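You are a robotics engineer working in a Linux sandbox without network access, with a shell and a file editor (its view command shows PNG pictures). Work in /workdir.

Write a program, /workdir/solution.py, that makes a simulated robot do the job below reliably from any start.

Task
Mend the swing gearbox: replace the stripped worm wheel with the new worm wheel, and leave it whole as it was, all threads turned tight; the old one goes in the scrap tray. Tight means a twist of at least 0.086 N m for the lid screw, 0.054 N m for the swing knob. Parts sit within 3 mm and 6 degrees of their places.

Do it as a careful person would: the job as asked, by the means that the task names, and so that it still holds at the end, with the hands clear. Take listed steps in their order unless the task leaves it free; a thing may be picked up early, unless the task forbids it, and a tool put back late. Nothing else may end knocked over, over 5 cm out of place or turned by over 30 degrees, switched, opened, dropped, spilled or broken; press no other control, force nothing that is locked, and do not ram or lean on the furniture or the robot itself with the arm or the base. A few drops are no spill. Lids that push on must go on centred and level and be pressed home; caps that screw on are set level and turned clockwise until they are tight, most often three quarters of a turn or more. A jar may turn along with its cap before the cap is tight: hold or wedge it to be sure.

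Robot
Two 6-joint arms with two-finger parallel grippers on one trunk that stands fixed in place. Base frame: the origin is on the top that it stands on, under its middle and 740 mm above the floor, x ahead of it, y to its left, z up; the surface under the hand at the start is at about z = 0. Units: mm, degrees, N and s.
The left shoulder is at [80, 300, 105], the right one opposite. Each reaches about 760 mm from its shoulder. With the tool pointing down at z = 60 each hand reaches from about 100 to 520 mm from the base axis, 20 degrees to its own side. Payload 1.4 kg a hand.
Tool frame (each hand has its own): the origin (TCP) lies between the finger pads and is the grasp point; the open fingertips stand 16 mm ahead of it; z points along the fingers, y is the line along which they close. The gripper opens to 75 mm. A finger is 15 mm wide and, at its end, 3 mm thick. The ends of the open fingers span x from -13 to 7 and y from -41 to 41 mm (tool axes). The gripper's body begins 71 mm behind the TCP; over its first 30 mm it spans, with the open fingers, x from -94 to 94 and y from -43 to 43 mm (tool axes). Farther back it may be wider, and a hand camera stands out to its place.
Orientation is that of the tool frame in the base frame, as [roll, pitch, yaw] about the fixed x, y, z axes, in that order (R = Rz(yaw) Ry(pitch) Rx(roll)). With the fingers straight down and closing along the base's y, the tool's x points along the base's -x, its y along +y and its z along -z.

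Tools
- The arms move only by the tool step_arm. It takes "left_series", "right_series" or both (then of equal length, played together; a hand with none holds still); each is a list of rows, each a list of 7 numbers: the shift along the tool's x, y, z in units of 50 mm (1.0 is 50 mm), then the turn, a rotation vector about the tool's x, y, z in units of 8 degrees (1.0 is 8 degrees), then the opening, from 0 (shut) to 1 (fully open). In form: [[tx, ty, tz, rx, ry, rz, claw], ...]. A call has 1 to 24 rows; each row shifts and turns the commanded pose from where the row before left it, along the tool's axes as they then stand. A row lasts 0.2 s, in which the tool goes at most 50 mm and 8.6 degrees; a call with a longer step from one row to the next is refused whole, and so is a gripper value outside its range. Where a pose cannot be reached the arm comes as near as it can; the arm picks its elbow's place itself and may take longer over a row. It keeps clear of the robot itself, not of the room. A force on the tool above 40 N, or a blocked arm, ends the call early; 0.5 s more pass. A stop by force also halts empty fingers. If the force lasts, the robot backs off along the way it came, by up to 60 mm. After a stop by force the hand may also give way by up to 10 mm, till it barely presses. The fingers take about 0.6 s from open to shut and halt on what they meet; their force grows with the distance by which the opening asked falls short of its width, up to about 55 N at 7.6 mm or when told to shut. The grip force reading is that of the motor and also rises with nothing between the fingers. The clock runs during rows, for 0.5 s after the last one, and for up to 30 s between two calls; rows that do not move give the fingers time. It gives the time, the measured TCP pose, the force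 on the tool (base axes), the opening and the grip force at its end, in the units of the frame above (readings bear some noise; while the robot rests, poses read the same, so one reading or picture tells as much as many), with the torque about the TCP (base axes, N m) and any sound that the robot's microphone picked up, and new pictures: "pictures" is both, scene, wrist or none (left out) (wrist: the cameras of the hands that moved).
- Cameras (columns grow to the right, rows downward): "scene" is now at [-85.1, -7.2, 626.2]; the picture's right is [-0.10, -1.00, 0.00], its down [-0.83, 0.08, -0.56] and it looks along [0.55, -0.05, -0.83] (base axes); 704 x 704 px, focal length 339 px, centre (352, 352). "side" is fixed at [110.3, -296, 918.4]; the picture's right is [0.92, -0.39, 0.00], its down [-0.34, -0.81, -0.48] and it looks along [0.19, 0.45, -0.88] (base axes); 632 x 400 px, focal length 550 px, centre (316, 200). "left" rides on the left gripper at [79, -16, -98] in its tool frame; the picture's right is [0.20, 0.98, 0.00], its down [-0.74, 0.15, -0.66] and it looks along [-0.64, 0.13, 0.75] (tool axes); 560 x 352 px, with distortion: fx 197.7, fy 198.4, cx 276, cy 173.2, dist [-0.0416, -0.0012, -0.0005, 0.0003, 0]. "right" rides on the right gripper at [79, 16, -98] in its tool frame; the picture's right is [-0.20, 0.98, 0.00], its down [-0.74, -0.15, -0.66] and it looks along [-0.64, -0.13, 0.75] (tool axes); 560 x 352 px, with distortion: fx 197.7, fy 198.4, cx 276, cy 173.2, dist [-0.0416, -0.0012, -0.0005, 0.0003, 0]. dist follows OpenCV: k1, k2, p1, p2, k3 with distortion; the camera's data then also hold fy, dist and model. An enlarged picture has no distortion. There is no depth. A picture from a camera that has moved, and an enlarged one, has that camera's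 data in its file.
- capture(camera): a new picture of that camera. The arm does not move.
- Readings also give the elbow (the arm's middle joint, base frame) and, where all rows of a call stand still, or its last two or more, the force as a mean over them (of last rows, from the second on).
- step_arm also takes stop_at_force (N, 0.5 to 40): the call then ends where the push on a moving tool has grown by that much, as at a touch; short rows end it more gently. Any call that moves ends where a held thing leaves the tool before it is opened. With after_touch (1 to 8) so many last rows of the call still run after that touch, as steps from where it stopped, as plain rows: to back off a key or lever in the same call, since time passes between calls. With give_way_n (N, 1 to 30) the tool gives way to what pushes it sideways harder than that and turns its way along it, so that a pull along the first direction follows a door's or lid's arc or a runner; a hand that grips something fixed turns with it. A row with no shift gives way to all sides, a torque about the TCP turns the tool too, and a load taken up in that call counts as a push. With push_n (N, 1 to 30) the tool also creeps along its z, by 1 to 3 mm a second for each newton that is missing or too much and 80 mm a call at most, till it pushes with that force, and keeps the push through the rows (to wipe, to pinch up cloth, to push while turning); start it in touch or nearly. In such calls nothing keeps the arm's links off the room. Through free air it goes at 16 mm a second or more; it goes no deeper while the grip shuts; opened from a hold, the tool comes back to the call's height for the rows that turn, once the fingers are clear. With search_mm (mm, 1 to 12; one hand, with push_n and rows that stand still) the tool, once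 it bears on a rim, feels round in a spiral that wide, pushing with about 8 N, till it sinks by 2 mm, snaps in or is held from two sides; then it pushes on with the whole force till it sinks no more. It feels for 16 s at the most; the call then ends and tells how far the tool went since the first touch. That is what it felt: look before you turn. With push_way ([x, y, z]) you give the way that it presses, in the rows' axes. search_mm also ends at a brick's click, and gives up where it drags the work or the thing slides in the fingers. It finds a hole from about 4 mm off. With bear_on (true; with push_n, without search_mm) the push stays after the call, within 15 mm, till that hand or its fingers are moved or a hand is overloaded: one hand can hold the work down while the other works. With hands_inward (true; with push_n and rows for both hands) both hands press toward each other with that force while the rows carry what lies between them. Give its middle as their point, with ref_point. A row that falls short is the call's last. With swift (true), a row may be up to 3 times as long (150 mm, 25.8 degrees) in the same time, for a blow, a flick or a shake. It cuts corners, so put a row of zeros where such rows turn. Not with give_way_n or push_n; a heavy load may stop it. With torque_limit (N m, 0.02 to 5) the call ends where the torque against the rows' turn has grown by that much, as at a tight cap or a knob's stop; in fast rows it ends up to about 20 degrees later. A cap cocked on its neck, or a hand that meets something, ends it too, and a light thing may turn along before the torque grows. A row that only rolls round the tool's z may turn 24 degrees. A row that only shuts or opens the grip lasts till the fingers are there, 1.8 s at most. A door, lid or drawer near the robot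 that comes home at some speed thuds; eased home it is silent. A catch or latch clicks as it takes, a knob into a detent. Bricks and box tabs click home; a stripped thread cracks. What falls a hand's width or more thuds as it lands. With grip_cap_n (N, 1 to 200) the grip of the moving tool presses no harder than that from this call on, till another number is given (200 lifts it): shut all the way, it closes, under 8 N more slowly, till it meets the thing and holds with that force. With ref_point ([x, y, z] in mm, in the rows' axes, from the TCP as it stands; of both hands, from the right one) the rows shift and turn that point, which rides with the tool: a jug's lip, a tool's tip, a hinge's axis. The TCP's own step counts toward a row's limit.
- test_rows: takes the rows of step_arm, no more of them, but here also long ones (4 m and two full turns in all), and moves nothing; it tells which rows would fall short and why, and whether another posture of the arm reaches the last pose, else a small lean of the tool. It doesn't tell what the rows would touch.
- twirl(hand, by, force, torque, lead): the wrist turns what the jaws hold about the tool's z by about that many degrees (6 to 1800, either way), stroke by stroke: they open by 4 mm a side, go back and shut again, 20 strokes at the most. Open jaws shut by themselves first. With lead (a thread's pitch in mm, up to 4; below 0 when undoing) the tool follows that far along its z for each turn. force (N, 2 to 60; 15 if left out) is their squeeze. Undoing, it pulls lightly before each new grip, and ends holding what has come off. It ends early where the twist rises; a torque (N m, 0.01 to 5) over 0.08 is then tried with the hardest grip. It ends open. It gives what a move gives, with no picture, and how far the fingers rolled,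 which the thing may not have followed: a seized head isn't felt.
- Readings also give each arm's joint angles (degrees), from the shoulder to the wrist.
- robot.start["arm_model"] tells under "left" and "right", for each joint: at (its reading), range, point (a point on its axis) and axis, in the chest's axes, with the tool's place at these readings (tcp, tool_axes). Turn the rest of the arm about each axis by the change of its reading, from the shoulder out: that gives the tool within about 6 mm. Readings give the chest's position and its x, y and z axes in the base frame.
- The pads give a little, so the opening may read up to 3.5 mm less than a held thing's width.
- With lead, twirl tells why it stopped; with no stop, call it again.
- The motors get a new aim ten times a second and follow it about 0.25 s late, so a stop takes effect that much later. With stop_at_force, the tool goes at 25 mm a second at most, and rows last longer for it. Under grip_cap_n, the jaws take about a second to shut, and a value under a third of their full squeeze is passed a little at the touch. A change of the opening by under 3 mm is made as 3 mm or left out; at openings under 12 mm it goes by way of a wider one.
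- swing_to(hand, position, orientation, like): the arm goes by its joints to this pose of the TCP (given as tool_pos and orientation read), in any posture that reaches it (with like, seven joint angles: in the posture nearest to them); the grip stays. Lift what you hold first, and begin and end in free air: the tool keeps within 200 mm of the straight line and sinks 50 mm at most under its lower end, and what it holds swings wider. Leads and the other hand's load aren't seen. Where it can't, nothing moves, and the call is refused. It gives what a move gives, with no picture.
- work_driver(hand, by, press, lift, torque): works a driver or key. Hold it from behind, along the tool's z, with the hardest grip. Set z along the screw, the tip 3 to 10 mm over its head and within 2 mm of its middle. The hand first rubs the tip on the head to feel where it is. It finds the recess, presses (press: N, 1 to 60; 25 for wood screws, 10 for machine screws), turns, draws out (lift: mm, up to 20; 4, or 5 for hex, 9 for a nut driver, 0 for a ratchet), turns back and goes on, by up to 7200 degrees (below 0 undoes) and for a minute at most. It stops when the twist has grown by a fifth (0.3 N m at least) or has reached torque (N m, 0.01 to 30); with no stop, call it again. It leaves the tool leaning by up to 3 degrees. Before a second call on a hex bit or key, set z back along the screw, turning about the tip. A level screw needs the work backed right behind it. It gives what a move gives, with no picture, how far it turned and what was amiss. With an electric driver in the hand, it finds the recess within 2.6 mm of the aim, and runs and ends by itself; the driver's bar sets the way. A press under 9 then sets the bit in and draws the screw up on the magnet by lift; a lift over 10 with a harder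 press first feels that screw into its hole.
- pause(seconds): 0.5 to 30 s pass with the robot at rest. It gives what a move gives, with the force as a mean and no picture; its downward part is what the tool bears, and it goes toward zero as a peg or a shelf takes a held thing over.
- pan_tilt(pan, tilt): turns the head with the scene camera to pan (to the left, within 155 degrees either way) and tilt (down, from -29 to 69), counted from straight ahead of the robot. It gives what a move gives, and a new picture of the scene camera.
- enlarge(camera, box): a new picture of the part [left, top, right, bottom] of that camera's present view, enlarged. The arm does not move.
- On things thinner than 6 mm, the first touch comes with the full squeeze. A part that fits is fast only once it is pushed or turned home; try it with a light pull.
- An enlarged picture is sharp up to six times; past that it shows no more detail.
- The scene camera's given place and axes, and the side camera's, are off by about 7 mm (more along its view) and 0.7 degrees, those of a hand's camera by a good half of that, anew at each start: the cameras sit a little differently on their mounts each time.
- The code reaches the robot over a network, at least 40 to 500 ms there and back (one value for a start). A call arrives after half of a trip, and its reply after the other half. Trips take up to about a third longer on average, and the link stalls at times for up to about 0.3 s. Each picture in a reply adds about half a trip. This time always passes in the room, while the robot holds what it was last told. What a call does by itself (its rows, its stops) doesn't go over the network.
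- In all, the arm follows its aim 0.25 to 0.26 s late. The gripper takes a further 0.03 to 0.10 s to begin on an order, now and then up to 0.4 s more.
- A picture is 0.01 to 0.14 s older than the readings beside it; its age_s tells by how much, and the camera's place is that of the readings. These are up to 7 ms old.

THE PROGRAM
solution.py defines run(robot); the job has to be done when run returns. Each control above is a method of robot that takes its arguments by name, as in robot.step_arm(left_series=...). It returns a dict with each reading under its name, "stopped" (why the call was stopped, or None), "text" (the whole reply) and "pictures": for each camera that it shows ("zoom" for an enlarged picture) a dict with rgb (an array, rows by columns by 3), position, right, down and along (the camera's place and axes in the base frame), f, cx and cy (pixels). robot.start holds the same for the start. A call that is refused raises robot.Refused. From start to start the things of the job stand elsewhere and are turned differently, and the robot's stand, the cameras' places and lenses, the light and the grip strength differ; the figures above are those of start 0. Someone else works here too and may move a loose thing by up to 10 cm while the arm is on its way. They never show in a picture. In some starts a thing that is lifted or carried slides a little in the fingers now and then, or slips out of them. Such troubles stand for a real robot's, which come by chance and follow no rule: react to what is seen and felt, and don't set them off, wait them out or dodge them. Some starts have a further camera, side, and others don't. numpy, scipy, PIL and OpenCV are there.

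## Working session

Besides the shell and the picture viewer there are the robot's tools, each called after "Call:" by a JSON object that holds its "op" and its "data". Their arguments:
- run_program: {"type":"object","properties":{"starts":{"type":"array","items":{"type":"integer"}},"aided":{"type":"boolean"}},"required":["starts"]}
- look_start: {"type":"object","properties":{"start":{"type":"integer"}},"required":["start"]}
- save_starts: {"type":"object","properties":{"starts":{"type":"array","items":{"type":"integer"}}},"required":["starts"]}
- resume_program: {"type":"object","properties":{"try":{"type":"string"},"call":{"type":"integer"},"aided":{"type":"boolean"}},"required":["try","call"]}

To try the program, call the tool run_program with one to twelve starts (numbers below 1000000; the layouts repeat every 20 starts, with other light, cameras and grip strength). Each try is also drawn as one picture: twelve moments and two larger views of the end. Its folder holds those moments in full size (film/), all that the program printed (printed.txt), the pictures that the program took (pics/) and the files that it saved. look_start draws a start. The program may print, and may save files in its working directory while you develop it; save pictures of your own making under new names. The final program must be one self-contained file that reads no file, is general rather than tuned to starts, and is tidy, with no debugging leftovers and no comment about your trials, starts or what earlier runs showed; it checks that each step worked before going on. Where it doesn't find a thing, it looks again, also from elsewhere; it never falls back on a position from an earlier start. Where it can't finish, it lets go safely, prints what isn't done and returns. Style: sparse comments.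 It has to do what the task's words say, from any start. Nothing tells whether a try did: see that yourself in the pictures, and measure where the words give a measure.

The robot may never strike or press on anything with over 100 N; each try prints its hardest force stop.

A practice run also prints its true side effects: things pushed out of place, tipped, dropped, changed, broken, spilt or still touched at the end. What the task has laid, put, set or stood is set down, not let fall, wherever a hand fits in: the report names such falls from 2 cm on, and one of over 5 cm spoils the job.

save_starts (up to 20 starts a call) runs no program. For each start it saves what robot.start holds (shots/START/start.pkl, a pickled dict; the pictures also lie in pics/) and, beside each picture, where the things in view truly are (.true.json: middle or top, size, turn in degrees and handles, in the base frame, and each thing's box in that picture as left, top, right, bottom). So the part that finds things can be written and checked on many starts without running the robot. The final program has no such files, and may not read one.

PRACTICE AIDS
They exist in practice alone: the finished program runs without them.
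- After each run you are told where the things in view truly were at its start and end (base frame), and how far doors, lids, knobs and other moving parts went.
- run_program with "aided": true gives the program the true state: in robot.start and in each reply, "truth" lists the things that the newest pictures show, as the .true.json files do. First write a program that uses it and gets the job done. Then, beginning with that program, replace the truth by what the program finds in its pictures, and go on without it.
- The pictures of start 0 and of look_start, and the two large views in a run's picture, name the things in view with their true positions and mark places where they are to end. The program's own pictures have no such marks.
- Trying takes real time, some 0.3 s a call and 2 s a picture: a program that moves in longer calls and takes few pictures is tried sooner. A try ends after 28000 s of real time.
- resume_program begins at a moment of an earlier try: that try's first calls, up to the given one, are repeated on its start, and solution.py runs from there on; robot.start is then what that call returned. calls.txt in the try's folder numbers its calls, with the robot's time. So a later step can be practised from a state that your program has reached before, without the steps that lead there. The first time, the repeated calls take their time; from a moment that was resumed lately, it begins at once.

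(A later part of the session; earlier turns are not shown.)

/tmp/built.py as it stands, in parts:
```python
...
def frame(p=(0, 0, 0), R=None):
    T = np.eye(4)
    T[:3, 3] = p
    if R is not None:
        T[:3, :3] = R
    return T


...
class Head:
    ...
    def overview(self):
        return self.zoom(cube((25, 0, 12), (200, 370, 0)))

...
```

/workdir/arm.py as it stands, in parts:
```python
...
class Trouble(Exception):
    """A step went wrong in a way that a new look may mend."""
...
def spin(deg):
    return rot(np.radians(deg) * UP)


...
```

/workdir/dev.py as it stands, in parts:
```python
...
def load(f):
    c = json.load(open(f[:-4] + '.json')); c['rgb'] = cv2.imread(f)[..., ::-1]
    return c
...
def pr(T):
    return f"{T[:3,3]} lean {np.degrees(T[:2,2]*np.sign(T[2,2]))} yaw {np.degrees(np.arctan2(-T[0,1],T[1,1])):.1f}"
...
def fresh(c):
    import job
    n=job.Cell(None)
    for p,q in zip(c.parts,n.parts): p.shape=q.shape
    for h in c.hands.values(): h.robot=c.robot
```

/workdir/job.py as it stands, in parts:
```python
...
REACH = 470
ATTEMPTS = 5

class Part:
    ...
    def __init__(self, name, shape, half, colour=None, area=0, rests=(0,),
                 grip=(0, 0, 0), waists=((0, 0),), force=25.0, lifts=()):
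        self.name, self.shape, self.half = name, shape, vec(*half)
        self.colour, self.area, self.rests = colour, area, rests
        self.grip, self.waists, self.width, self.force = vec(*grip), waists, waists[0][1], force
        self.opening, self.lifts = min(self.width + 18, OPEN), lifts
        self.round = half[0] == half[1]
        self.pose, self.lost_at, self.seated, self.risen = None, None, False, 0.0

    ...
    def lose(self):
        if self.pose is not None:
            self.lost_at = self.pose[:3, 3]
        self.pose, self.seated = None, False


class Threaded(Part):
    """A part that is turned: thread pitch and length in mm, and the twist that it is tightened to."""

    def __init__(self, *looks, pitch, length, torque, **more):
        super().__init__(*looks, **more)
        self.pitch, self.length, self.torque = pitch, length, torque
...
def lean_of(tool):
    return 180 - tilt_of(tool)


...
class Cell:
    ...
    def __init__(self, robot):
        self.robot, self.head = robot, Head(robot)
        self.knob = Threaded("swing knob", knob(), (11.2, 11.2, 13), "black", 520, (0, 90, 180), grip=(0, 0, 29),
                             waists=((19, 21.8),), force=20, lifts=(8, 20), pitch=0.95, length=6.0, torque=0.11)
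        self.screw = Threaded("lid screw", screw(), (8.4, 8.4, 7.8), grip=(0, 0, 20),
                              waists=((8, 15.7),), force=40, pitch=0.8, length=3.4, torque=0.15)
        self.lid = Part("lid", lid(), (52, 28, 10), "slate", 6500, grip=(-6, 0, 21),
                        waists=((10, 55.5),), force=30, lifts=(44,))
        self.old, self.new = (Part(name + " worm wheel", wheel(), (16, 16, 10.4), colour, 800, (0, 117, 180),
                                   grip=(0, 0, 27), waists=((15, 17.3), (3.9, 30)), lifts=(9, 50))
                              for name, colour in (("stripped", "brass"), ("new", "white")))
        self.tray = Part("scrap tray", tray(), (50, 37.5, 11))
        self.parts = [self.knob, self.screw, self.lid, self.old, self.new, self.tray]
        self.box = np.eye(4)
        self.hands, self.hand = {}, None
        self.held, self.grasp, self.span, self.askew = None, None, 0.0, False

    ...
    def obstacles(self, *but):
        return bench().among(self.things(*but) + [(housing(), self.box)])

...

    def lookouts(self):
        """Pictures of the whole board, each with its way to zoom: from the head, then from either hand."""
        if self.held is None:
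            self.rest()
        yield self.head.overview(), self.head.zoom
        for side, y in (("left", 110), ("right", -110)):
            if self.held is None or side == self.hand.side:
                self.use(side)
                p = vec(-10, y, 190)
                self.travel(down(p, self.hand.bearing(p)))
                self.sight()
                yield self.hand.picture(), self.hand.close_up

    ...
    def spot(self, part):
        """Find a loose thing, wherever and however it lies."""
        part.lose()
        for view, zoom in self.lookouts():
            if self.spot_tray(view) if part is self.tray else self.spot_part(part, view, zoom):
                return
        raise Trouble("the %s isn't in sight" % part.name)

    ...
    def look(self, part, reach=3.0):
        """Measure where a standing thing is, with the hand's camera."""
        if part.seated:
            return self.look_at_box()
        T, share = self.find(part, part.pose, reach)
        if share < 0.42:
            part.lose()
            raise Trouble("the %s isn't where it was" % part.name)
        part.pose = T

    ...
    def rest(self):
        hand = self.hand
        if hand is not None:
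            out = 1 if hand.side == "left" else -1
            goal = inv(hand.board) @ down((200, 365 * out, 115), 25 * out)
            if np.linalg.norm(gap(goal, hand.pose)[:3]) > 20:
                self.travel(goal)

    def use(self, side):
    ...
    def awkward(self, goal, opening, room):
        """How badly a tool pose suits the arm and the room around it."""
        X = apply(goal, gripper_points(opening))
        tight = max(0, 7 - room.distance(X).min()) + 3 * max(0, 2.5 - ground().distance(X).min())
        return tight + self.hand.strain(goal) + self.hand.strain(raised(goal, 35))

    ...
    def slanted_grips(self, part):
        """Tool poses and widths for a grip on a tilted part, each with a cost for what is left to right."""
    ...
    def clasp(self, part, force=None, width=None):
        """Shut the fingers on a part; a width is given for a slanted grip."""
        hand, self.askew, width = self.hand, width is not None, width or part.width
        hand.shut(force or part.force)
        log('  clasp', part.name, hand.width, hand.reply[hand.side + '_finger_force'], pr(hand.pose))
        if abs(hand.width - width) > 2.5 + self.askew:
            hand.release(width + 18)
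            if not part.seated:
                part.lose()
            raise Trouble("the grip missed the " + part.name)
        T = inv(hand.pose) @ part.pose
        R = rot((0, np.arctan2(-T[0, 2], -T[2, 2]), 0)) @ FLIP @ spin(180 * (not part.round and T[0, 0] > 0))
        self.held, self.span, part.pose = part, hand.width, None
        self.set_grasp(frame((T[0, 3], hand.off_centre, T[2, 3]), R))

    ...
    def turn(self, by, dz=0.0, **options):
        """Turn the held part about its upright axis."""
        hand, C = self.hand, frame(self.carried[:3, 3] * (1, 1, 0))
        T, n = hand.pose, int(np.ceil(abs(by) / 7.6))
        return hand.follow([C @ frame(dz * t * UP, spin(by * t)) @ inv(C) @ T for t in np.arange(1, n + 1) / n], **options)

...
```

```bash
cd /workdir && cat arm.py
```

```text
from models import *
from devlog import log, pr, keep

JOINTS = [0, 1, 3, 4, 5, 6]
OPEN = 75.0
FLIP = np.diag([-1.0, 1, -1])


class Trouble(Exception):
    """A step went wrong in a way that a new look may mend."""


def wrap(deg):
    return (deg + 180) % 360 - 180


def spin(deg):
    return rot(np.radians(deg) * UP)


def down(p, yaw, pitch=0.0):
    """Tool pose at p with the fingers down, pitched about their closing line."""
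    return frame(p, spin(yaw) @ FLIP @ rot(vec(0, np.radians(pitch), 0)))


def raised(T, dz):
    return frame(dz * UP) @ T


def gap(A, B):
    """Shift and turn that lead from pose B to pose A."""
    return np.r_[A[:3, 3] - B[:3, 3], rotvec(A[:3, :3] @ B[:3, :3].T)]


def between(A, B, t):
    d = gap(B, A) * t
    return frame(A[:3, 3] + d[:3], rot(d[3:]) @ A[:3, :3])


class Chain:
    """Kinematics of one arm, as its motors read it."""

    def __init__(self, start, side):
        m, chest = start["arm_model"][side], vec(*start["chest position"])
        self.at = np.radians(m["at"])[JOINTS]
        self.limits = np.radians(np.array(m["range"])[JOINTS] + [2.0, -2.0])
        self.limits[2, 0] += np.radians(10)
        self.points = np.array(m["point"])[JOINTS] + chest
        self.axes = unit(np.array(m["axis"])[JOINTS])
        self.tool = frame(chest + m["tcp"], Rotation.from_matrix(np.transpose(m["tool_axes"])).as_matrix())

    def pose(self, q, jacobian=False):
        T, axes, points = np.eye(4), [], []
        for R, a, p in zip(rot(self.axes * (q - self.at)[:, None]), self.axes, self.points):
            axes.append(T[:3, :3] @ a)
            points.append(apply(T, p))
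            T = T @ frame(p - R @ p, R)
        T = T @ self.tool
        if jacobian:
            return T, np.vstack([np.cross(axes, T[:3, 3] - np.array(points)).T, np.transpose(axes)])
        return T

    def solve(self, goal, q, bounded=True):
        """Joint angles for a pose; at a joint's end the place is kept and the tool leans."""
        q = np.array(q, float)
        lo, hi = self.limits.T if bounded else (-9.0, 9.0)
        q = np.clip(q, lo, hi)
        w = vec(1, 1, 1, 20, 20, 20)
        for _ in range(40):
            T, J = self.pose(q, True)
            A, e = np.vstack([J * w[:, None], 1.5 * np.eye(6)]), np.r_[gap(goal, T) * w, np.zeros(6)]
            d = np.linalg.solve(A.T @ A, A.T @ e)
            if ((q + d < lo) | (q + d > hi)).any():
                d = lsq_linear(A, e, (lo - q, hi - q), method="bvls").x
            q = q + d * min(1, 0.25 / max(np.abs(d).max(), 1e-9))
            if np.abs(d).max() < 2e-5:
                break
        return q


class Hand:
    """One arm, steered in the board's frame by what its camera sees.

    A Kalman filter holds how the true pose departs from the readings: joint offsets,
    joint play, and a shift and tilt of the arm's foot."""

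    PLAY = np.radians([0.2, 0.15, 0.15, 0.15, 0.15, 0.2])
    BACKLASH = np.radians([0.17, 0.03, 0.02, 0.09, 0.06, 0.04])
    SLACK = np.radians([0.35, 0.9, 0.7, 0.44, 0.58, 0.65]) + BACKLASH
    SAG = np.radians([0, -0.12, -0.08, -0.08, 0, 0])

    def __init__(self, robot, side, board):
        self.robot, self.side, self.board = robot, side, board
        self.chain = Chain(robot.start, side)
        self.foot = frame(self.chain.points[0])
        self.error = np.zeros(17)
        self.cov = np.diag(np.r_[np.radians([1, 1.2, 1.2, 2.5, 2.5, 2.5]), self.PLAY, 10, 10, 4, np.radians([0.4, 0.8])] ** 2)
        self.lag = self.usual_lag = self.SAG + self.SLACK * [-1, 1, 1, -1, -1, -1]
        self.way, self.motors, self.command = np.zeros(6), None, None
        self.load, self.off_centre = [], 0.0
        self.note(robot.start)
        self.command = self.read
        self.opening = OPEN
        self.fixed_at = self.q
        self.lens = View(robot.start["pictures"][side])
        self.mount = self.told_mount = inv(self.read) @ self.lens.told
        self.ready = False

    def note(self, reply):
        s = self.side
        self.reply, self.settled = reply, False
        self.read = frame(reply[s + "_tool_pos"], Rotation.from_euler("xyz", reply[s + "_orientation"], degrees=True).as_matrix())
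        motors = self.chain.solve(self.read, np.radians(reply[s + "_joint angles"])[JOINTS], False)
        if self.command is not None:
            pull = (self.chain.solve(self.command, motors, False) - motors - self.SAG) / self.SLACK
            self.way = np.where(np.abs(motors - self.motors) > 0.002, np.clip(4 * pull, -1, 1), self.way)
        self.motors, self.q = motors, motors - self.BACKLASH * self.way
        self.width = reply[s + "_width"]
        return reply

    def stand(self, error):
        return inv(self.board) @ self.foot @ twist(np.r_[error[12:], 0]) @ inv(self.foot)

    def predict(self, q, error=None):
        e = self.error if error is None else error
        return self.stand(e) @ self.chain.pose(q + e[:6] + e[6:12])

    @property
    def pose(self):
        return self.predict(self.q)

    def joints_for(self, goal, seed=None):
        """Motor angles that truly bring the tool to goal."""
        offset = self.error[:6] + self.error[6:12]
        seed = self.q if seed is None else seed
        ideal = self.chain.solve(inv(self.stand(self.error)) @ goal, seed + offset, False) - offset
        lo, hi = self.chain.limits.T
        if ((ideal > lo) & (ideal < hi)).all():
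            return ideal
        q = np.clip(ideal, lo, hi)
        for _ in range(3):
            now, d = self.chain.pose(q), gap(self.board @ goal, self.board @ self.predict(q))
            q = self.chain.solve(frame(now[:3, 3] + d[:3], rot(d[3:]) @ now[:3, :3]), q)
        return q

    def strain(self, goal):
        """How badly a pose suits the arm: by the lean that it needs, and by a nearly straight elbow."""
        q = self.joints_for(goal)
        return np.degrees(np.linalg.norm(gap(goal, self.predict(q))[3:])) + max(0, 65 - np.degrees(q[2])) / 12

    def learn(self, seen, spread):
        """Take in a measured tool pose with its covariance."""
        kept = np.ones(17)
        kept[6:12] = np.exp(-np.abs(self.q - self.fixed_at).max() / 0.1 - 0.2)
        self.fixed_at = self.q
        self.error *= kept
        self.cov *= np.outer(kept, kept)
        self.cov[6:12, 6:12] += np.diag(self.PLAY ** 2 * (1 - kept[6] ** 2))
        self.cov[12:14, 12:14] += 0.03 * np.eye(2)
        prior = self.error.copy()
        h = np.r_[np.full(12, 1e-4), 0.01, 0.01, 0.01, 1e-4, 1e-4]
        for _ in range(2):
            now = self.pose
            H = np.column_stack([gap(self.predict(self.q, self.error + h * e), now) / (h @ e) for e in np.eye(17)])
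            K = self.cov @ H.T @ np.linalg.inv(H @ self.cov @ H.T + spread)
            self.error = prior + K @ (gap(seen, now) + H @ (self.error - prior))
        self.cov = self.cov - K @ H @ self.cov

    def rows_through(self, poses, opening):
        rows = []
        for T in poses:
            d = inv(self.command) @ T
            n = int(max(1, np.ceil(np.linalg.norm(d[:3, 3]) / 48), np.ceil(np.degrees(np.linalg.norm(rotvec(d[:3, :3]))) / 8.3)))
            start = self.command
            for i in range(1, n + 1):
                step = between(start, T, i / n)
                d = inv(self.command) @ step
                rows.append([float(v) for v in (*d[:3, 3] / 50, *np.degrees(rotvec(d[:3, :3])) / 8, opening / OPEN)])
                self.command = step
        return rows

    def send(self, poses, opening=None, **options):
        """Play commanded poses, a row each. True if a torque limit ended them."""
        self.opening = self.opening if opening is None else float(np.clip(opening, 0, OPEN))
        return self.play(self.rows_through(poses, self.opening), **options)

    def play(self, rows, **options):
        for i in range(0, len(rows), 24):
            reply = self.note(self.robot.step_arm(**{self.side + "_series": rows[i:i + 24]}, **options))
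            if reply["stopped"]:
                self.command = self.read
                if "torque_limit" in options and "torque" in reply["stopped"]:
                    return True
                if "left the tool" in reply["stopped"]:
                    self.load = []
                raise Trouble("the %s arm was stopped (%s)" % (self.side, reply["stopped"]))
        return False

    def settle(self):
        """The joints creep on for a moment after a move."""
        if not self.settled:
            self.note(self.robot.pause(seconds=0.8))
            self.settled = True

    def anchor(self):
        """Steps are relative and their small errors add up; this sets the commanded pose anew."""
        T = self.aim(self.q + self.SAG)
        try:
            reply = self.robot.swing_to(hand=self.side, position=T[:3, 3].tolist(), like=self.reply[self.side + "_joint angles"],
                                        orientation=Rotation.from_matrix(T[:3, :3]).as_euler("xyz", degrees=True).tolist())
        except self.robot.Refused:
            log('anchor refused')
            return
        self.command = T
        self.note(reply)

    def aim(self, q):
        return self.chain.pose(np.clip(q, *self.chain.limits.T))

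    @property
    def base(self):
        return (inv(self.board) @ self.foot)[:3, 3]

    def bearing(self, p):
        """Yaw at which the wrist's roll is in the middle of its range."""
        d = p - self.base
        return np.degrees(np.arctan2(d[1], d[0]))

    def split(self, T):
        """Place, yaw and lean of a tool pose."""
        R, mid = T[:3, :3] @ FLIP, self.bearing(T[:3, 3])
        yaw = mid + wrap(np.degrees(np.arctan2(R[1, 0] - R[0, 1], R[0, 0] + R[1, 1])) - mid)
        return np.r_[T[:3, 3], yaw, np.degrees(rotvec(R @ spin(-yaw)))[:2]]

    def trace(self, poses):
        path = [self.q]
        for T in poses:
            path.append(self.joints_for(T, path[-1]))
        return path[1:]

    def line(self, A, B, step):
        a, b = self.split(A), self.split(B)
        n = int(max(1, np.ceil(np.linalg.norm((b - a)[:3]) / step), np.ceil(np.linalg.norm((b - a)[3:]) / 7.9)))
        return [frame(c[:3], rot(np.radians([*c[4:], 0])) @ spin(c[3]) @ FLIP) for c in np.linspace(a, b, n + 1)[1:]]

    def follow(self, poses, opening=None, **options):
        """Pass through true poses, with each joint's aim ahead of it by its friction."""
        path = np.array([self.q] + self.trace(poses))
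        way = np.clip(np.diff(path, axis=0) / np.radians(0.1), -1, 1)
        return self.send([self.aim(q) for q in path[1:] + self.SAG + self.SLACK * way], opening, **options)

    def go(self, *goals, step=25.0, **options):
        stops = [self.pose, *goals]
        return self.follow([T for A, B in zip(stops, goals) for T in self.line(A, B, step)], **options)

    def stroke(self, goal, rise=15.0, opening=None):
        """Come down on goal so that friction holds each joint back by the same amount every time."""
        top = raised(goal, rise)
        q = self.joints_for(top)
        back = self.joints_for(raised(top, 6), q) + np.radians([1.2, -2.6, 0, 0, 1.8, 2.0])
        if self.pose[2, 3] < top[2, 3] - 3:
            self.go(top, step=8, opening=opening)
        path = [back, back, (back + q) / 2, q] + self.trace(self.line(top, goal, 5.0))
        self.send([self.aim(q + self.lag) for q in path + path[-1:]], opening)
        self.settle()
        lag = self.chain.solve(self.command, self.q, False) - self.q
        log('  lag', self.side, np.degrees(self.lag).round(2), np.degrees(lag).round(2), np.degrees(self.q).round(0))
        self.lag = self.lag + 0.35 * (lag - self.lag)
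        self.usual_lag = self.usual_lag + 0.15 * np.clip(lag - self.usual_lag, -0.008, 0.008)

    def sink(self, goal, step=3.0):
        """Carry a stroke on downward."""
        self.send([self.aim(q + self.lag) for q in self.trace(self.line(self.pose, goal, step))])
        self.settle()

    def lift(self, goal):
        """Go straight up to goal; friction makes the first move fall short."""
        self.go(goal, step=2.5)
        self.settle()
        short = goal[2, 3] - self.pose[2, 3]
        if short > 1:
            self.go(raised(goal, min(short, 4)), step=2.5)

    def lower(self, by):
        """Go down till something is touched."""
        rows = self.rows_through([raised(self.command, -by * k / 24) for k in range(1, 25)], self.opening)
        self.note(self.robot.step_arm(**{self.side + "_series": rows}, stop_at_force=20))
        self.command = self.read

    def shut(self, force):
        """Grip, with the joints' aims set where the arm stands."""
        rows = self.rows_through([self.aim(self.q + self.SAG)], self.opening)
        self.opening = 0.0
        return self.play(rows + self.rows_through([self.command], 0.0), grip_cap_n=force)

    def release(self, opening):
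        self.load = []
        self.send([self.command], opening)
        self.anchor()

    def picture(self, box=None):
        self.settle()
        if box is None:
            view = View(self.robot.capture(camera=self.side)["pictures"][self.side])
        else:
            view = View(self.robot.enlarge(camera=self.side, box=box)["pictures"]["zoom"])
        return self.place(view)

    def close_up(self, X):
        self.settle()
        self.lens.pose = self.pose @ self.mount
        return self.picture(zoom_box(self.lens, X))

    def place(self, view):
        """Put a picture where the hand's camera now is thought to be."""
        tool = self.pose
        view.pose = tool @ self.mount @ inv(self.read @ self.told_mount) @ view.told
        view.covers = [(gripper(self.width), tool)] + [(shape, tool @ T) for shape, T in self.load]
        return view

    def fix(self, view, things, wide=False):
        """Measure the true pose against the board; False if the board wasn't recognised."""
        scene, here = bench().among(things), np.eye(4)
        share = 0.0
        if not wide:
            found, share, cov = fit(view, scene, here, (2, 2, 2, 0.6, 0.6, 0.6), reach=5)
        if share < 0.72:
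            marks = landmarks().among(things)
            S = sweep(view, marks, here, 30 if wide else 12, (-6, -3, 0, 3, 6) if wide else (0,))
            S = fit(view, marks, S, (12, 12, 12, 4, 4, 4), reach=16, rounds=4)[0]
            other = fit(view, scene, S, (3, 3, 3, 1, 1, 1), reach=4)
            if other[1] > share + 0.03:
                found, share, cov = other
        self.share = share  # dev
        if share < 0.58:
            return False
        tool = inv(found) @ self.pose
        A = np.eye(6)
        A[:3, 3:] = np.cross(np.eye(3), tool[:3, 3]).T
        self.learn(tool, A @ cov @ A.T + np.diag(vec(0.05, 0.05, 0.05, 3e-4, 3e-4, 3e-4) ** 2))
        self.place(view)
        return True

    def calibrate(self):
        """Find where the camera sits by the outline of the fingers."""
        seen = []
        for opening in (50, OPEN):
            self.send([self.command] * 4, opening)
            view = self.picture([176, 105, 376, 231])
            view.pose, view.covers = inv(self.read) @ view.told, []
            seen.append((view, finger_outline(self.width)))
        T = frame(apply(sweep(*seen[-1], np.eye(4), 42, blur=3.0), 10 * UP) - 10 * UP)
        T = fit(*seen[-1], T, (4, 3, 4, 0.2, 0.2, 0.2), reach=16, rounds=4)[0]
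        fits = [fit(*pair, T, (2, 2, 2, 0.1, 0.1, 0.1), reach=4) for pair in seen]
        log('calib', [(f[0][:3, 3], round(f[1], 2)) for f in fits])
        if min(f[1] for f in fits) < 0.6:
            return False
        self.mount = inv(between(fits[0][0], fits[1][0], 0.5)) @ self.told_mount
        return True
```

```bash
cd /workdir && cat dev.py drv_slip.py drv_plain.py build.py && ls runs/056_start44/*.pkl runs/056_start46/*.pkl && grep -nE "TROUBLE|SLIP|spot swing|landing|pick up|FAILED" runs/056_start46/log.txt | cut -c1-220 | head -70
```

```text
from models import *
import json, re
from devlog import *
np.set_printoptions(precision=2, suppress=True, linewidth=200)
def canvas(view, scale=2):
    return cv2.resize(np.clip(255*(view.rgb[..., ::-1]/255.)**0.7,0,255).astype(np.uint8), None, fx=scale, fy=scale, interpolation=cv2.INTER_CUBIC)
def draw(view, shape, T, scale=2, im=None, col=(0,255,0)):
    if im is None: im = canvas(view, scale)
    rows, u, n = visible_edges(view, shape, T)
    for p in u:
        cv2.circle(im, (int((p[0]*scale-0.5)*8), int((p[1]*scale-0.5)*8)), 5, col, -1, cv2.LINE_AA, 3)
    return im
def load(f):
    c = json.load(open(f[:-4] + '.json')); c['rgb'] = cv2.imread(f)[..., ::-1]
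    return c
def show(r,h,tag=''):
    print(tag,'t',r['time'],r[h+'_tool_pos'],r[h+'_orientation'],'F',r[h+'_contact_force'],'T',r[h+'_ft_torque'],'w',r[h+'_width'],r[h+'_finger_force'],'q',r[h+'_joint angles'],r['stopped'] or '')
def extra(r):
    keys=('left_','right_','chest','time','head','pictures')
    return ' | '.join(l for l in r['text'].split('\n') if not l.startswith(keys))
def pr(T):
    return f"{T[:3,3]} lean {np.degrees(T[:2,2]*np.sign(T[2,2]))} yaw {np.degrees(np.arctan2(-T[0,1],T[1,1])):.1f}"
import pickle, os
class Counted:
    """dev wrapper: counts calls for checkpoints"""
    def __init__(self, robot, n=0):
        self._r=robot; self.n=n; self.start=robot.start; self.Refused=robot.Refused; self.truth={t['name']:t for t in robot.start.get('truth') or []}; self.seen={}; self.last=0; self.cell=None; L.robot=self
    def __getattr__(self, k):
        if k.startswith('_'): raise AttributeError(k)
        f=getattr(self._r,k)
        def g(**a):
            self.n+=1
            r=f(**a)
            if isinstance(r,dict):
                if r.get('truth') and r.get('pictures'):
                    self.truth.update({t['name']:t for t in r['truth']}); self.last=self.n; self.seen.update({t['name']:self.n for t in r['truth']})
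                e=' '.join(l for l in extra(r).split(' | ') if 'joints allow' not in l and not l.startswith(('truth','stopped')) and l.strip())
                e=re.sub(r'stops so far: \d+','',e).strip()
                if k!='enlarge' and k!='capture' and (e or r.get('stopped')): log('   >>',k,(r.get('stopped') or '')[:75],e[:120])
            return r
        return g
    def __getstate__(self): return {'n':self.n,'start':self.start,'truth':self.truth,'seen':{},'last':0,'cell':None}
    def __setstate__(self,d): self.__dict__.update(d)
def ckpt(robot,name,obj):
    pickle.dump((robot,obj),open(f'ck_{name}.pkl','wb')); log(f'[ckpt {name} call {robot.n}]')
def restore(real,path):
    robot,obj=pickle.load(open('/workdir/runs/'+path,'rb')); robot._r=real; robot.Refused=real.Refused; L.robot=robot; robot.cell=obj; robot.seen={}; robot.last=0
    return robot,obj

def truth(c,*names):
    """true places, relative to the true board"""
    h=c.hand; T={t['name']:t for t in c.robot.capture(camera='scene')['truth']}
    T.update({t['name']:t for t in c.robot.capture(camera=h.side)['truth']} if h else {})
    G=np.array(T['gearbox board']['centre'])-[45,0,13]
    log('TRUTH',*[f"{n[-9:]} {np.array(t['centre'])-G} y{t['yaw']:.0f} t{t['tilt']};" for n,t in T.items() if 'centre' in t and any(k in n for k in names)])
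def ft(h):
    r=h.reply; s=h.side
    return f"w {h.width} F {r[s+'_contact_force']} T {r[s+'_ft_torque']}"
def rejoin(real,path,n):
    """restore a checkpoint, then take up the readings of a later call"""
    robot,c=restore(real,path); robot.n=n; h=c.hand
    h.command=None; h.note(real.start); h.command=h.read
    return robot,c
def shot(c,X,name,shape=None,T=None):
    v=c.hand.close_up(X); keep(v,shape or Shape(),np.eye(4) if T is None else T,name); return v

def fresh(c):
    import job
    n=job.Cell(None)
    for p,q in zip(c.parts,n.parts): p.shape=q.shape
    for h in c.hands.values(): h.robot=c.robot
import sys, os, re
sys.path.insert(0,'/workdir')
import cv2; cv2.setNumThreads(1)
import job, arm
from dev import *
def inject(robot, seed, p=0.013, most=4):
    rng=np.random.default_rng(seed); plain=arm.Hand.play; left=[most]
    def play(h,rows,**o):
        c=robot.cell; part=c.held
        if left[0] and part is not None and part is not c.screw and h is c.hand and not o and h.opening==0:
            f=sys._getframe(); names=[]
            while f: names.append(f.f_code.co_name); f=f.f_back
            z=c.carried[2,3]
            if 'turn' not in names and ('draw_out' in names or 'travel' in names or not part.seated and z>17):
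                hit=np.nonzero(rng.random(len(rows))<p*(2 if 'travel' in names or 'draw_out' in names else 0.6))[0]
                if len(hit):
                    k=hit[0]; left[0]-=1
                    w=min(1,(h.width+9)/75)
                    plain(h,rows[:k+1]); plain(h,[[0.0]*6+[w]]*2); plain(h,[[0.0]*7]); h.command=h.read; h.load=[]
                    log('INJECT',part.name,[n for n in names if n in('draw_out','travel','put','align','sink','thread_on','set_lid')],pr(c.carried))
                    c.robot.capture(camera=h.side); log('  lies',err(part,np.eye(4)))
                    raise arm.Trouble('injected slip')
        return plain(h,rows,**o)
    arm.Hand.play=play
def run(real):
    robot=Counted(real)
    m=re.search(r'(\d+)_start(\d+)',os.getcwd())
    inject(robot,int(m.group(2)))
    job.run(robot)
import sys
sys.path.insert(0,'/workdir')
import cv2; cv2.setNumThreads(1)
import job
from dev import *
def run(real):
    job.run(Counted(real))
"""Joins the modules into the self-contained solution.py."""
import re, sys, ast
HEAD='''"""Mend the swing gearbox: knob and lid off, stripped wheel to the tray, new wheel in, lid and knob on and tight.

Everything is placed in the frame of the board, which the cameras find by fitting edge models.
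Units are mm and degrees, but joint angles and rotation vectors are in radians."""
'''
out=[]
for f in ('vis','models','arm','survey','loose','job'):
    lines=[l for l in open(f'/workdir/{f}.py').read().split('\n')
           if not re.match(r'\s*log\(|from (vis|models|arm|survey|loose|devlog) import',l) and not l.endswith('# dev')]
    out.append('\n'.join(lines).strip('\n'))
src=HEAD+'\n\n\n'.join(out)+'\n'
tree=ast.parse(src)
assert not re.search(r'\b(log|keep|err|pr|mark)\(',src)
open(sys.argv[1] if len(sys.argv)>1 else '/workdir/solution.py','w').write(src)
print(len(src.split('\n')),'lines')
runs/056_start44/ck_0000_survey.pkl
runs/056_start44/ck_0004_knob_off.pkl
runs/056_start44/ck_0147_trouble.pkl
runs/056_start44/ck_0168_trouble.pkl
runs/056_start44/ck_0187_trouble.pkl
runs/056_start44/ck_0206_trouble.pkl
runs/056_start44/ck_0225_trouble.pkl
runs/056_start46/ck_0000_survey.pkl
runs/056_start46/ck_0004_knob_off.pkl
runs/056_start46/ck_0149_trouble.pkl
runs/056_start46/ck_0242_trouble.pkl
runs/056_start46/ck_0303_trouble.pkl
runs/056_start46/ck_0392_trouble.pkl
runs/056_start46/ck_0781_trouble.pkl
64:145 free spot swing knob [  96. -190.   12.] lean [0. 0.] yaw 14.5 14.19 34.375195 34.375195 258.24
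65:145   landing 0.00 0.00
68:149 TROUBLE knob_off injected slip
71:157 spot swing knob [ 92. -86.  25.] 0.02 1.08 [ 90.07 -84.81  37.89] lean [-1.96  0.62] yaw -0.0 177.94 | err [ 0.5 -0.1  0.1] y-100 t180
72:157   pick up 20.32 [ 89.9  -84.77  31.46] lean [ 2.87 -0.67] yaw -15.0 21.80 2.95
80:171 free spot swing knob [88. -6. 12.] lean [0. 0.] yaw 45.8 5.87 38.0 35.150394 347.11
81:171   landing 22.00 130.00
86:188 spot swing knob [96.  6. 25.] 0.00 1.05 [94.98  6.39 37.89] lean [1.6  0.01] yaw 0.0 178.40 | err [-0.6 -0.4  0.1] y-88 t180
87:188   pick up 20.50 [92.21  6.39 31.29] lean [-3.4   0.01] yaw 0.0 21.80 3.40
95:202 free spot swing knob [ 88. -54.  12.] lean [0. 0.] yaw 39.7 6.87 38.0 29.593796 314.48
96:202   landing 22.67 130.00
101:219 spot swing knob [ 82. -36.  25.] 0.00 1.01 [ 79.9  -35.77  37.89] lean [-1.95  0.53] yaw -0.0 177.98 | err [ 0.7 -0.1  0.1] y-159 t180
102:219   pick up 20.27 [ 79.73 -35.72  31.46] lean [ 2.88 -0.77] yaw -15.0 21.80 2.98
113:237 free spot swing knob [  32. -110.   12.] lean [0. 0.] yaw 37.9 7.62 36.0 36.0 235.73
114:237   landing 21.67 130.00
117:242 TROUBLE knob_off injected slip
120:250 spot swing knob [  42. -104.   25.] 0.00 1.02 [  40.21 -103.85   37.89] lean [-2.07  0.14] yaw -0.0 177.92 | err [ 0.3 -0.1  0.1] y-106 t180
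121:250   pick up 20.38 [  40.04 -103.87   31.46] lean [2.93 0.14] yaw -0.0 21.80 2.93
129:264 free spot swing knob [ 96. -14.  12.] lean [0. 0.] yaw 43.9 6.46 46.0 32.0 347.13
130:264   landing 23.81 130.00
135:281 spot swing knob [102.  -2.  25.] 0.00 1.06 [100.89  -1.22  37.9 ] lean [1.55 0.19] yaw 0.0 178.44 | err [-0.5 -0.7  0.1] y-19 t180
136:281   pick up 20.76 [98.12 -1.24 31.29] lean [-3.45  0.19] yaw 0.0 21.80 3.46
147:299 free spot swing knob [ 88. -54.  12.] lean [0. 0.] yaw 39.7 6.87 38.0 28.387596 314.48
148:299   landing 22.67 130.00
151:303 TROUBLE knob_off injected slip
154:311 spot swing knob [102.   0.  25.] 0.00 1.06 [102.77  -0.01  37.89] lean [1.68 0.45] yaw 0.0 178.26 | err [-0.4  0.1  0.1] y-18 t180
155:311   pick up 20.43 [100.08  -0.73  31.3 ] lean [-3.15 -0.84] yaw 15.0 21.80 3.26
163:325 free spot swing knob [ 88. -54.  12.] lean [0. 0.] yaw 39.7 6.87 38.0 31.575195 314.48
164:325   landing 22.67 130.00
169:342 spot swing knob [ 76. -40.  25.] 0.00 1.00 [ 74.57 -39.87  37.89] lean [-2.09  0.22] yaw -0.0 177.89 | err [-0.  -0.1  0.1] y-28 t180
170:342   pick up 20.46 [ 74.4  -39.89  31.46] lean [2.9  0.22] yaw -0.0 21.80 2.91
178:356 free spot swing knob [  32. -110.   12.] lean [0. 0.] yaw 37.9 7.62 36.0 36.0 235.73
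179:356   landing 21.67 130.00
184:373 spot swing knob [  48. -100.   25.] 0.00 1.05 [ 46.73 -99.44  37.89] lean [-1.73  0.99] yaw -0.0 178.01 | err [-0.1 -0.3  0.1] y-25 t180
185:373   pick up 20.28 [ 46.57 -99.35  31.47] lean [ 2.6  -1.51] yaw -30.0 21.80 3.01
193:387 free spot swing knob [88. -6. 12.] lean [0. 0.] yaw 45.8 5.87 38.0 32.0 347.11
194:387   landing 21.85 130.00
197:392 TROUBLE knob_off injected slip
200:401 spot swing knob [100.   4.  25.] 0.00 1.03 [98.89  3.8  37.9 ] lean [ 1.59 -0.04] yaw -0.0 178.41 | err [-0.5  0.2  0.1] y21 t180
201:401   pick up 20.55 [96.12  3.8  31.29] lean [-3.41 -0.04] yaw -0.0 21.80 3.41
209:415 free spot swing knob [ 88. -54.  12.] lean [0. 0.] yaw 39.7 6.87 38.0 30.799995 314.48
210:415   landing 22.67 130.00
215:432 spot swing knob [ 76. -40.  25.] 0.00 1.05 [ 74.67 -40.29  37.89] lean [-1.98  0.4 ] yaw -0.0 177.98 | err [-0.1 -0.6  0.1] y17 t180
216:432   pick up 20.38 [ 74.5  -40.23  31.46] lean [ 2.85 -0.89] yaw -15.0 21.80 2.99
227:450 free spot swing knob [  32. -110.   12.] lean [0. 0.] yaw 37.9 7.62 36.0 36.0 235.73
228:450   landing 21.67 130.00
233:467 spot swing knob [  42. -102.   25.] 0.00 1.01 [  40.69 -100.27   37.89] lean [-1.91  0.49] yaw -0.0 178.03 | err [-0.1 -0.6  0.1] y67 t180
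234:467   pick up 20.28 [  40.51 -100.22   31.47] lean [ 2.92 -0.8 ] yaw -15.0 21.80 3.03
242:481 free spot swing knob [ 96. -14.  12.] lean [0. 0.] yaw 43.9 6.46 46.0 32.0 347.13
243:481   landing 21.83 130.00
248:498 spot swing knob [102.   0.  25.] 0.00 0.99 [102.57   0.16  37.9 ] lean [1.5  0.23] yaw 0.0 178.49 | err [-0.2 -0.1  0.1] y169 t180
249:498   pick up 20.75 [99.9  -0.53 31.29] lean [-3.33 -1.06] yaw 15.0 21.80 3.50
260:518 free spot swing knob [ 88. -54.  12.] lean [0. 0.] yaw 39.7 6.87 38.0 30.799995 314.48
261:518   landing 22.67 130.00
266:535 spot swing knob [ 78. -46.  25.] 0.00 1.04 [ 75.93 -45.21  37.89] lean [-1.55  0.92] yaw -0.0 178.20 | err [-0.3  0.4  0.1] y102 t180
267:535   pick up 20.34 [ 75.76 -45.11  31.47] lean [ 2.78 -1.58] yaw -30.0 21.80 3.20
278:553 free spot swing knob [  32. -110.   12.] lean [0. 0.] yaw 37.9 7.62 36.0 36.0 235.73
279:553   landing 21.67 130.00
284:570 spot swing knob [ 44. -98.  25.] 0.00 1.06 [ 42.4  -97.81  37.89] lean [-1.62  1.17] yaw -0.0 178.00 | err [0.2 0.1 0.1] y-164 t180
285:570   pick up 20.49 [ 42.23 -97.74  31.47] lean [ 2.71 -1.33] yaw -30.0 21.80 3.02
293:584 free spot swing knob [88. -6. 12.] lean [0. 0.] yaw 45.8 5.87 38.0 28.0 347.11
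294:584   landing 21.92 130.00
299:601 spot swing knob [94.  4. 25.] 0.00 1.06 [94.04  2.51 37.9 ] lean [ 0.92 -0.52] yaw -0.0 178.94 | err [0.2 0.4 0.1] y-71 t180
300:601   pick up 20.65 [94.29  2.36 31.47] lean [-3.41  1.98] yaw 150.0 21.80 3.94
311:620 free spot swing knob [ 88. -62.  12.] lean [0. 0.] yaw 38.6 7.16 38.0 30.362797 309.43
312:620   landing 22.00 130.00
317:637 spot swing knob [ 92. -50.  25.] 0.00 1.02 [ 92.25 -51.06  37.9 ] lean [ 1.  -1.1] yaw -0.0 178.51 | err [-0.   0.8  0.1] y-153 t180
318:637   pick up 20.54 [ 92.43 -51.23  31.47] lean [-2.53  2.43] yaw 135.0 21.80 3.51
329:655 free spot swing knob [  32. -110.   12.] lean [0. 0.] yaw 37.9 7.62 36.0 36.0 235.73
330:655   landing 21.67 130.00
```

```bash
cd /workdir && cat models.py && grep -nE "TROUBLE|SLIP|spot swing|landing|pick up|FAILED" runs/056_start44/log.txt | cut -c1-220 | head -40
```

```text
from vis import *

BRIGHT, DARK, WOOD, CREAM = (1, 1, 1), (-1, -1, -1), (1, 0, -1), (0.2, 0.5, 1)
SLATE, BLUISH = (-1, -0.5, 0.3), (-1, -0.1, 0.85)
UP = vec(0, 0, 1)
BOARD_TOP, WHEEL_SEAT, LID_SEAT, SCREW_SEAT, KNOB_SEAT, SPINDLE_TOP = 12.0, 27.0, 32.6, 53.0, 56.0, 67.5
SPINDLE, POST, HOLDER = vec(-3, 24), vec(0, -38), vec(-25, -130)


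def landmarks():
    s = Shape(2.5)
    s.rectangle((-75, 165), (-250, 250), 11.3, tint=WOOD, step=8, side=-1)
    s.rectangle((-75, 165), (-250, 250), 3.7, tint=WOOD, step=8, side=1, weight=0.3)
    s.rectangle((-66, -47.9), (-55.1, 55.1), 12.1, tint=CREAM)
    s.block((-38.5, 38.5), (-62.5, 62.5), (12, 23))
    return s


def bench():
    s = landmarks()
    x, y = (-38.55, 38.55), (-62.55, 62.55)
    s.rectangle(x, y, 23, side=-1, tint=DARK, weight=0.2)
    s.rectangle(x, y, 23, side=1, tint=BRIGHT, weight=0.3)
    s.rectangle(x, y, 12, side=1, tint=DARK, weight=0.3)
    x, y = HOLDER[0] + vec(-11, 11), HOLDER[1] + vec(-11, 11)
    s.rectangle(x, y, 25.7, side=-1, tint=DARK, weight=0.2)
    s.rectangle(x, y, 25.7, side=1, tint=BRIGHT, weight=0.3)
    s.circle((*HOLDER, 25.7), 2.85, tint=DARK)
    s.block(x, y, (12, 25.7))
    return s


def housing():
    """The open housing, in the board's frame."""
    s = Shape(2.0)
    s.rectangle((-27.95, 27.95), (-51.95, 51.95), 32.75)
    s.rectangle((-22.6, 22.6), (-46.6, 46.6), 37.6, weight=0.5)
    s.rectangle((-25.2, 25.2), (-49.1, 49.1), 37.6, side=1, weight=0.3)
    s.walls(28, 52, 5.4, (12, 32.5))
    s.walls(25.2, 49.1, 2.6, (30, 37.5))
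    s.block((12.5, 19), (0, 46), (20, 34))
    s.step = 1.0
    s.circle((*POST, 50.3), 5.6)
    s.tube(POST, 5.6, (33, 50.3), weight=0.5)
    s.tube(SPINDLE, 2.75, (33, SPINDLE_TOP), weight=0)
    s.tube(SPINDLE, 8, (12, WHEEL_SEAT - 1), weight=0)
    return s


def ground():
    s = Shape()
    s.block((-600, 600), (-900, 900), (-50, 0), 0)
    s.block((-75, 165), (-250, 250), (0, BOARD_TOP), 0)
    return s


def lid():
    """The lid with the screw riding in it; its x runs from the screw to the spindle's hole."""
    s = Shape(2.0)
    x, y = (-52, 52), (-28.05, 28.05)
    s.rectangle(x, y, 20.15, side=-1, tint=BLUISH)
    s.rectangle(x, y, 20.15, side=1, tint=(-1, 0, 1), weight=0.5)
    s.rectangle(x, y, 0, side=1, tint=DARK, weight=0.5)
    s.block(x, y, (0, 20.15))
    s.bore((SPINDLE[1], -SPINDLE[0], 20.15), 5.2, 1, weight=0.5)
    s.skin = s.rows[:, :3]
    s.tube((POST[1], 0), 8.5, (20.2, 39), weight=0)
    return s


def screw():
    """The thumb screw's head."""
    s = Shape(0.6)
    s.circle((0, 0, 15.5), 7.73, side=1)
    s.circle((0, 0, 15.5), 7.73, side=-1, weight=0.6)
    s.tube((0, 0), 8.4, (0.5, 14.5), weight=0)
    return s


def knob():
    s = Shape(0.6)
    s.circle((0, 0, 26), 10.73, tint=SLATE)
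    s.tube((0, 0), 11.2, (12.4, 25.5), weight=0.3)
    s.circle((0, 0, 12.4), 11.25, side=1, weight=0.2)
    s.circle((0, 0, 0), 7.3, side=1, tint=DARK)
    s.tube((0, 0), 7.3, (0, 12.4), tint=DARK)
    s.bore((0, 0, 0), 3.2, -1, tint=DARK)
    return s


def wheel():
    s = Shape(0.6)
    s.bore((0, 0, 20.8), 3.92, 1, tint=DARK, weight=2)
    s.bore((0, 0, 0), 3.92, -1, tint=DARK, weight=2)
    s.circle((0, 0, 20.8), 8.5, side=1, weight=0.3)
    s.circle((0, 0, 20.3), 9.0, side=-1)
    s.circle((0, 0, 7.8), 9.0, side=1)
    s.tube((0, 0), 9.0, (7.8, 20.3))
    s.tube((0, 0), 15.3, (0, 7.7), weight=0)
    return s


def tray():
    s = Shape()
    s.block((-50, 50), (-37.5, 37.5), (0, 4))
    s.walls(50, 37.5, 4, (0, 20.5))
    return s


def finger_outline(width):
    s = Shape(1.6)
    for side in (1, -1):
        def at(x, y, z):
            return x, side * (width / 2 + y), z
        front, back, heel = at(4.9, -0.2, 14.45), at(-7.8, -0.25, 13.55), at(-41.5, 1.35, -25)
        tip, knee, root = at(5.0, 2.7, 15.4), at(5.3, 7.6, -12.45), at(5.7, 16.7, -35)
        tint = (-1, -0.8, -0.4)
        s.line(back, heel, at(0, 8, -10), tint, weight=0.5)
        s.line(front, back, at(0, 8, 0), tint, step=2.5)
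        s.line(front, tip, at(0, 2, -10), tint, weight=3)
        s.line(tip, knee, at(0, -5, 0), tint)
        s.line(knee, root, at(0, -5, -20), tint)
    return s


def finger_sections(width, side):
    """Corners of a finger at its tip, its knee and its root."""
    sections = [(16.5, 6.5, -9, 4), (-12.5, 7, -33, 9), (-66, 9, -85, 30)]
    return np.array([[(x, side * (width / 2 + y), z) for x in (front, back) for y in (-1.2, thick)]
                     for z, front, back, thick in sections])


def gripper(width):
    s = Shape()
    for side in (1, -1):
        tip, knee, root = finger_sections(width, side)
        s.solid([*tip, *knee])
        s.solid([*knee, *root])
    s.block((-95, 5), (-62, 62), (-110, -66))
    return s


def gripper_points(width):
    rings = [ring for side in (1, -1) for tip, knee, root in [finger_sections(width, side)]
             for ring in (*np.linspace(tip, knee, 4), *np.linspace(knee, root, 5))]
    body = np.column_stack([grid(1, 0.5) * (94, 43), np.full(25, -71)])
    return np.vstack([body] + [np.linspace(ring[:2], ring[2:], 4).reshape(-1, 3) for ring in rings])
64:143 free spot swing knob [88. 26. 12.] lean [0. 0.] yaw 31.6 8.07 38.0 28.362797 355.86
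65:143   landing 0.00 0.00
68:147 TROUBLE knob_off injected slip
71:155 spot swing knob [44. 18. 25.] 0.00 1.15 [35.87 19.67 23.38] lean [11.63 -2.17] yaw -0.2 11.92 | err [-20.5   4.8  29.9] y-116 t0
72:155   pick up 2.06 [38.53 18.57 52.  ] lean [ 1.72 -2.18] yaw -0.2 21.80 2.77
80:168 TROUBLE knob_off the grip missed the swing knob
83:174 spot swing knob [44. 18. 25.] 0.00 1.15 [35.85 19.56 23.38] lean [11.88 -0.74] yaw -0.1 11.99 | err [-20.5   4.6  29.9] y-116 t0
84:174   pick up 1.81 [38.63 19.19 52.01] lean [ 1.96 -0.74] yaw -0.1 21.80 2.10
92:187 TROUBLE knob_off the grip missed the swing knob
95:193 spot swing knob [44. 18. 25.] 0.00 1.16 [35.96 19.75 23.36] lean [11.14 -2.68] yaw -0.3 11.54 | err [-20.5   4.9  29.9] y-116 t0
96:193   pick up 2.15 [38.37 18.4  52.  ] lean [ 1.21 -2.69] yaw -0.3 21.80 2.95
104:206 TROUBLE knob_off the grip missed the swing knob
107:212 spot swing knob [44. 18. 25.] 0.00 1.14 [35.87 19.64 23.38] lean [11.66 -1.89] yaw -0.2 11.89 | err [-20.5   4.8  29.9] y-116 t0
108:212   pick up 2.01 [38.54 18.69 52.01] lean [ 1.74 -1.89] yaw -0.2 21.80 2.57
116:225 TROUBLE knob_off the grip missed the swing knob
119:225 FAILED Trouble('no way on after 5 attempts') Traceback (most recent call last):
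```

```bash
cd /workdir && cp job.py old/job_056.py && python3 - <<'E'
import re
s=open('job.py').read()
s=s.replace("ATTEMPTS = 5","ATTEMPTS = 8")
s=s.replace("waists=((19, 21.8),), force=20, lifts=(8, 20), pitch=0.95, length=6.0, torque=0.11)",
            "waists=((19, 21.8), (15, 21.8)), force=20, lifts=(8, 20),\n                             pitch=0.95, length=6.0, torque=0.11)")
s=s.replace("self.pose, self.lost_at, self.seated, self.risen = None, None, False, 0.0",
            "self.pose, self.lost_at, self.seated, self.risen, self.misses = None, None, False, 0.0, 0")
s=s.replace('''        self.pose, self.seated = None, False


class Threaded''','''        self.pose, self.seated = None, False

    def miss(self):
        self.lose()
        self.misses += 1


class Threaded''')
s=s.replace('''    def lookouts(self):
        """Pictures of the whole board, each with its way to zoom: from the head, then from either hand."""
        if self.held is None:
            self.rest()
        yield self.head.overview(), self.head.zoom
        for side, y in (("left", 110), ("right", -110)):
            if self.held is None or side == self.hand.side:
                self.use(side)
                p = vec(-10, y, 190)
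''','''    def lookouts(self, first):
        """Pictures of the whole board, each with its way to zoom, from the head and from either hand in turn."""
        for k in range(first, first + 3):
            side = ("head", "left", "right")[k % 3]
            if side == "head":
                if self.held is None:
                    self.rest()
                yield self.head.overview(), self.head.zoom
            elif self.held is None or side == self.hand.side:
                self.use(side)
                p = vec(-10, 110 if side == "left" else -110, 190)
''')
s=s.replace('''        """Find a loose thing, wherever and however it lies."""
        part.lose()
        for view, zoom in self.lookouts():''','''        """Find a loose thing, wherever and however it lies; after two misses, from another side."""
        part.lose()
        for view, zoom in self.lookouts(max(0, part.misses - 1)):''')
s=s.replace('''        if share < 0.42:
            part.lose()
            raise Trouble("the %s isn't where it was" % part.name)''','''        if share < 0.42:
            part.miss()
            raise Trouble("the %s isn't where it was" % part.name)''')
s=s.replace('''            if not part.seated:
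                part.lose()
            raise Trouble("the grip missed the " + part.name)''','''            if not part.seated:
                part.miss()
            raise Trouble("the grip missed the " + part.name)''')
s=s.replace("self.held, self.span, part.pose = part, hand.width, None","self.held, self.span, part.pose, part.misses = part, hand.width, None, 0")
open('job.py','w').write(s)
d=open('dev.py').read()
d=d.replace("for p,q in zip(c.parts,n.parts): p.shape=q.shape","for p,q in zip(c.parts,n.parts): p.shape=q.shape; p.waists=q.waists; p.__dict__.setdefault('misses',0)")
open('dev.py','w').write(d)
E
diff old/job_056.py job.py | head -80
cat > t34.py <<'E'
import pickle, sys
from dev import *
import job
from job import *
class R: Refused=Exception
robot,c=pickle.load(open('runs/056_start46/ck_0242_trouble.pkl','rb')); fresh(c)
c.held=None
part=c.knob
for xy in ((90,-85),(95,6),(41,-104),(120,-180),(-40,-190)):
  for tilt,z in ((180,37.9),(90,23.2)):
    part.pose=frame((*xy,z),spin(40)@rot(vec(0,np.radians(tilt),0)))
    hand, room, best = c.hand, c.obstacles(part), (np.inf, None, 0)
    for goal, width, cost in sorted(c.slanted_grips(part), key=lambda grip: grip[2]):
        if cost < best[0]:
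            best = min(best, (cost + c.awkward(goal, width + 16, room), goal, width), key=lambda grip: grip[0])
    G=inv(part.pose)@best[1]
    print(xy,tilt,round(best[0],1),pr(best[1]),'lean',round(lean_of(best[1])),'rel',round(lean_of(G)),G[:3,3])
E
python3 t34.py
```

```text
5c5
< ATTEMPTS = 5
---
> ATTEMPTS = 8
22c22
<         self.pose, self.lost_at, self.seated, self.risen = None, None, False, 0.0
---
>         self.pose, self.lost_at, self.seated, self.risen, self.misses = None, None, False, 0.0, 0
36a37,40
>     def miss(self):
>         self.lose()
>         self.misses += 1
> 
70c74,75
<                              waists=((19, 21.8),), force=20, lifts=(8, 20), pitch=0.95, length=6.0, torque=0.11)
---
>                              waists=((19, 21.8), (15, 21.8)), force=20, lifts=(8, 20),
>                              pitch=0.95, length=6.0, torque=0.11)
112,118c117,125
<     def lookouts(self):
<         """Pictures of the whole board, each with its way to zoom: from the head, then from either hand."""
<         if self.held is None:
<             self.rest()
<         yield self.head.overview(), self.head.zoom
<         for side, y in (("left", 110), ("right", -110)):
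<             if self.held is None or side == self.hand.side:
---
>     def lookouts(self, first):
>         """Pictures of the whole board, each with its way to zoom, from the head and from either hand in turn."""
>         for k in range(first, first + 3):
>             side = ("head", "left", "right")[k % 3]
>             if side == "head":
>                 if self.held is None:
>                     self.rest()
>                 yield self.head.overview(), self.head.zoom
>             elif self.held is None or side == self.hand.side:
120c127
<                 p = vec(-10, y, 190)
---
>                 p = vec(-10, 110 if side == "left" else -110, 190)
132c139
<         """Find a loose thing, wherever and however it lies."""
---
>         """Find a loose thing, wherever and however it lies; after two misses, from another side."""
134c141
<         for view, zoom in self.lookouts():
---
>         for view, zoom in self.lookouts(max(0, part.misses - 1)):
188c195
<             part.lose()
---
>             part.miss()
408c415
<                 part.lose()
---
>                 part.miss()
412c419
<         self.held, self.span, part.pose = part, hand.width, None
---
>         self.held, self.span, part.pose, part.misses = part, hand.width, None, 0
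(90, -85) 180 17.4 [ 95.   -90.96  32.8 ] lean [ 26.04 -31.04] yaw -50.0 lean 45 rel 135 [ 0.   -7.78  5.1 ]
(90, -85) 90 7.1 [102.36 -74.63  33.25] lean [11.36  9.53] yaw 40.0 lean 15 rel 75 [-10.05   0.    16.14]
(95, 6) 180 17.4 [98.29 -1.05 32.8 ] lean [ 17.12 -36.72] yaw -65.0 lean 45 rel 135 [ 2.01 -7.51  5.1 ]
(95, 6) 90 8.1 [106.01  15.24  33.29] lean [3.83 3.21] yaw 40.0 lean 5 rel 85 [-10.09   0.    14.38]
(41, -104) 180 17.4 [  44.29 -111.05   32.8 ] lean [ 17.12 -36.72] yaw -65.0 lean 45 rel 135 [ 2.01 -7.51  5.1 ]
(41, -104) 90 6.8 [ 54.03 -93.07  33.11] lean [15.01 12.6 ] yaw 40.0 lean 20 rel 70 [-9.91 -0.   17.01]
(120, -180) 180 17.4 [ 123.29 -187.05   32.8 ] lean [ 17.12 -36.72] yaw -65.0 lean 45 rel 135 [ 2.01 -7.51  5.1 ]
(120, -180) 90 7.1 [ 132.36 -169.63   33.25] lean [11.36  9.53] yaw 40.0 lean 15 rel 75 [-10.05   0.    16.14]
(-40, -190) 180 17.4 [ -35.   -195.96   32.8 ] lean [ 26.04 -31.04] yaw -50.0 lean 45 rel 135 [ 0.   -7.78  5.1 ]
(-40, -190) 90 7.9 [ -25.92 -178.19   33.29] lean [3.83 3.21] yaw 40.0 lean 5 rel 85 [-10.09   0.    18.38]
```

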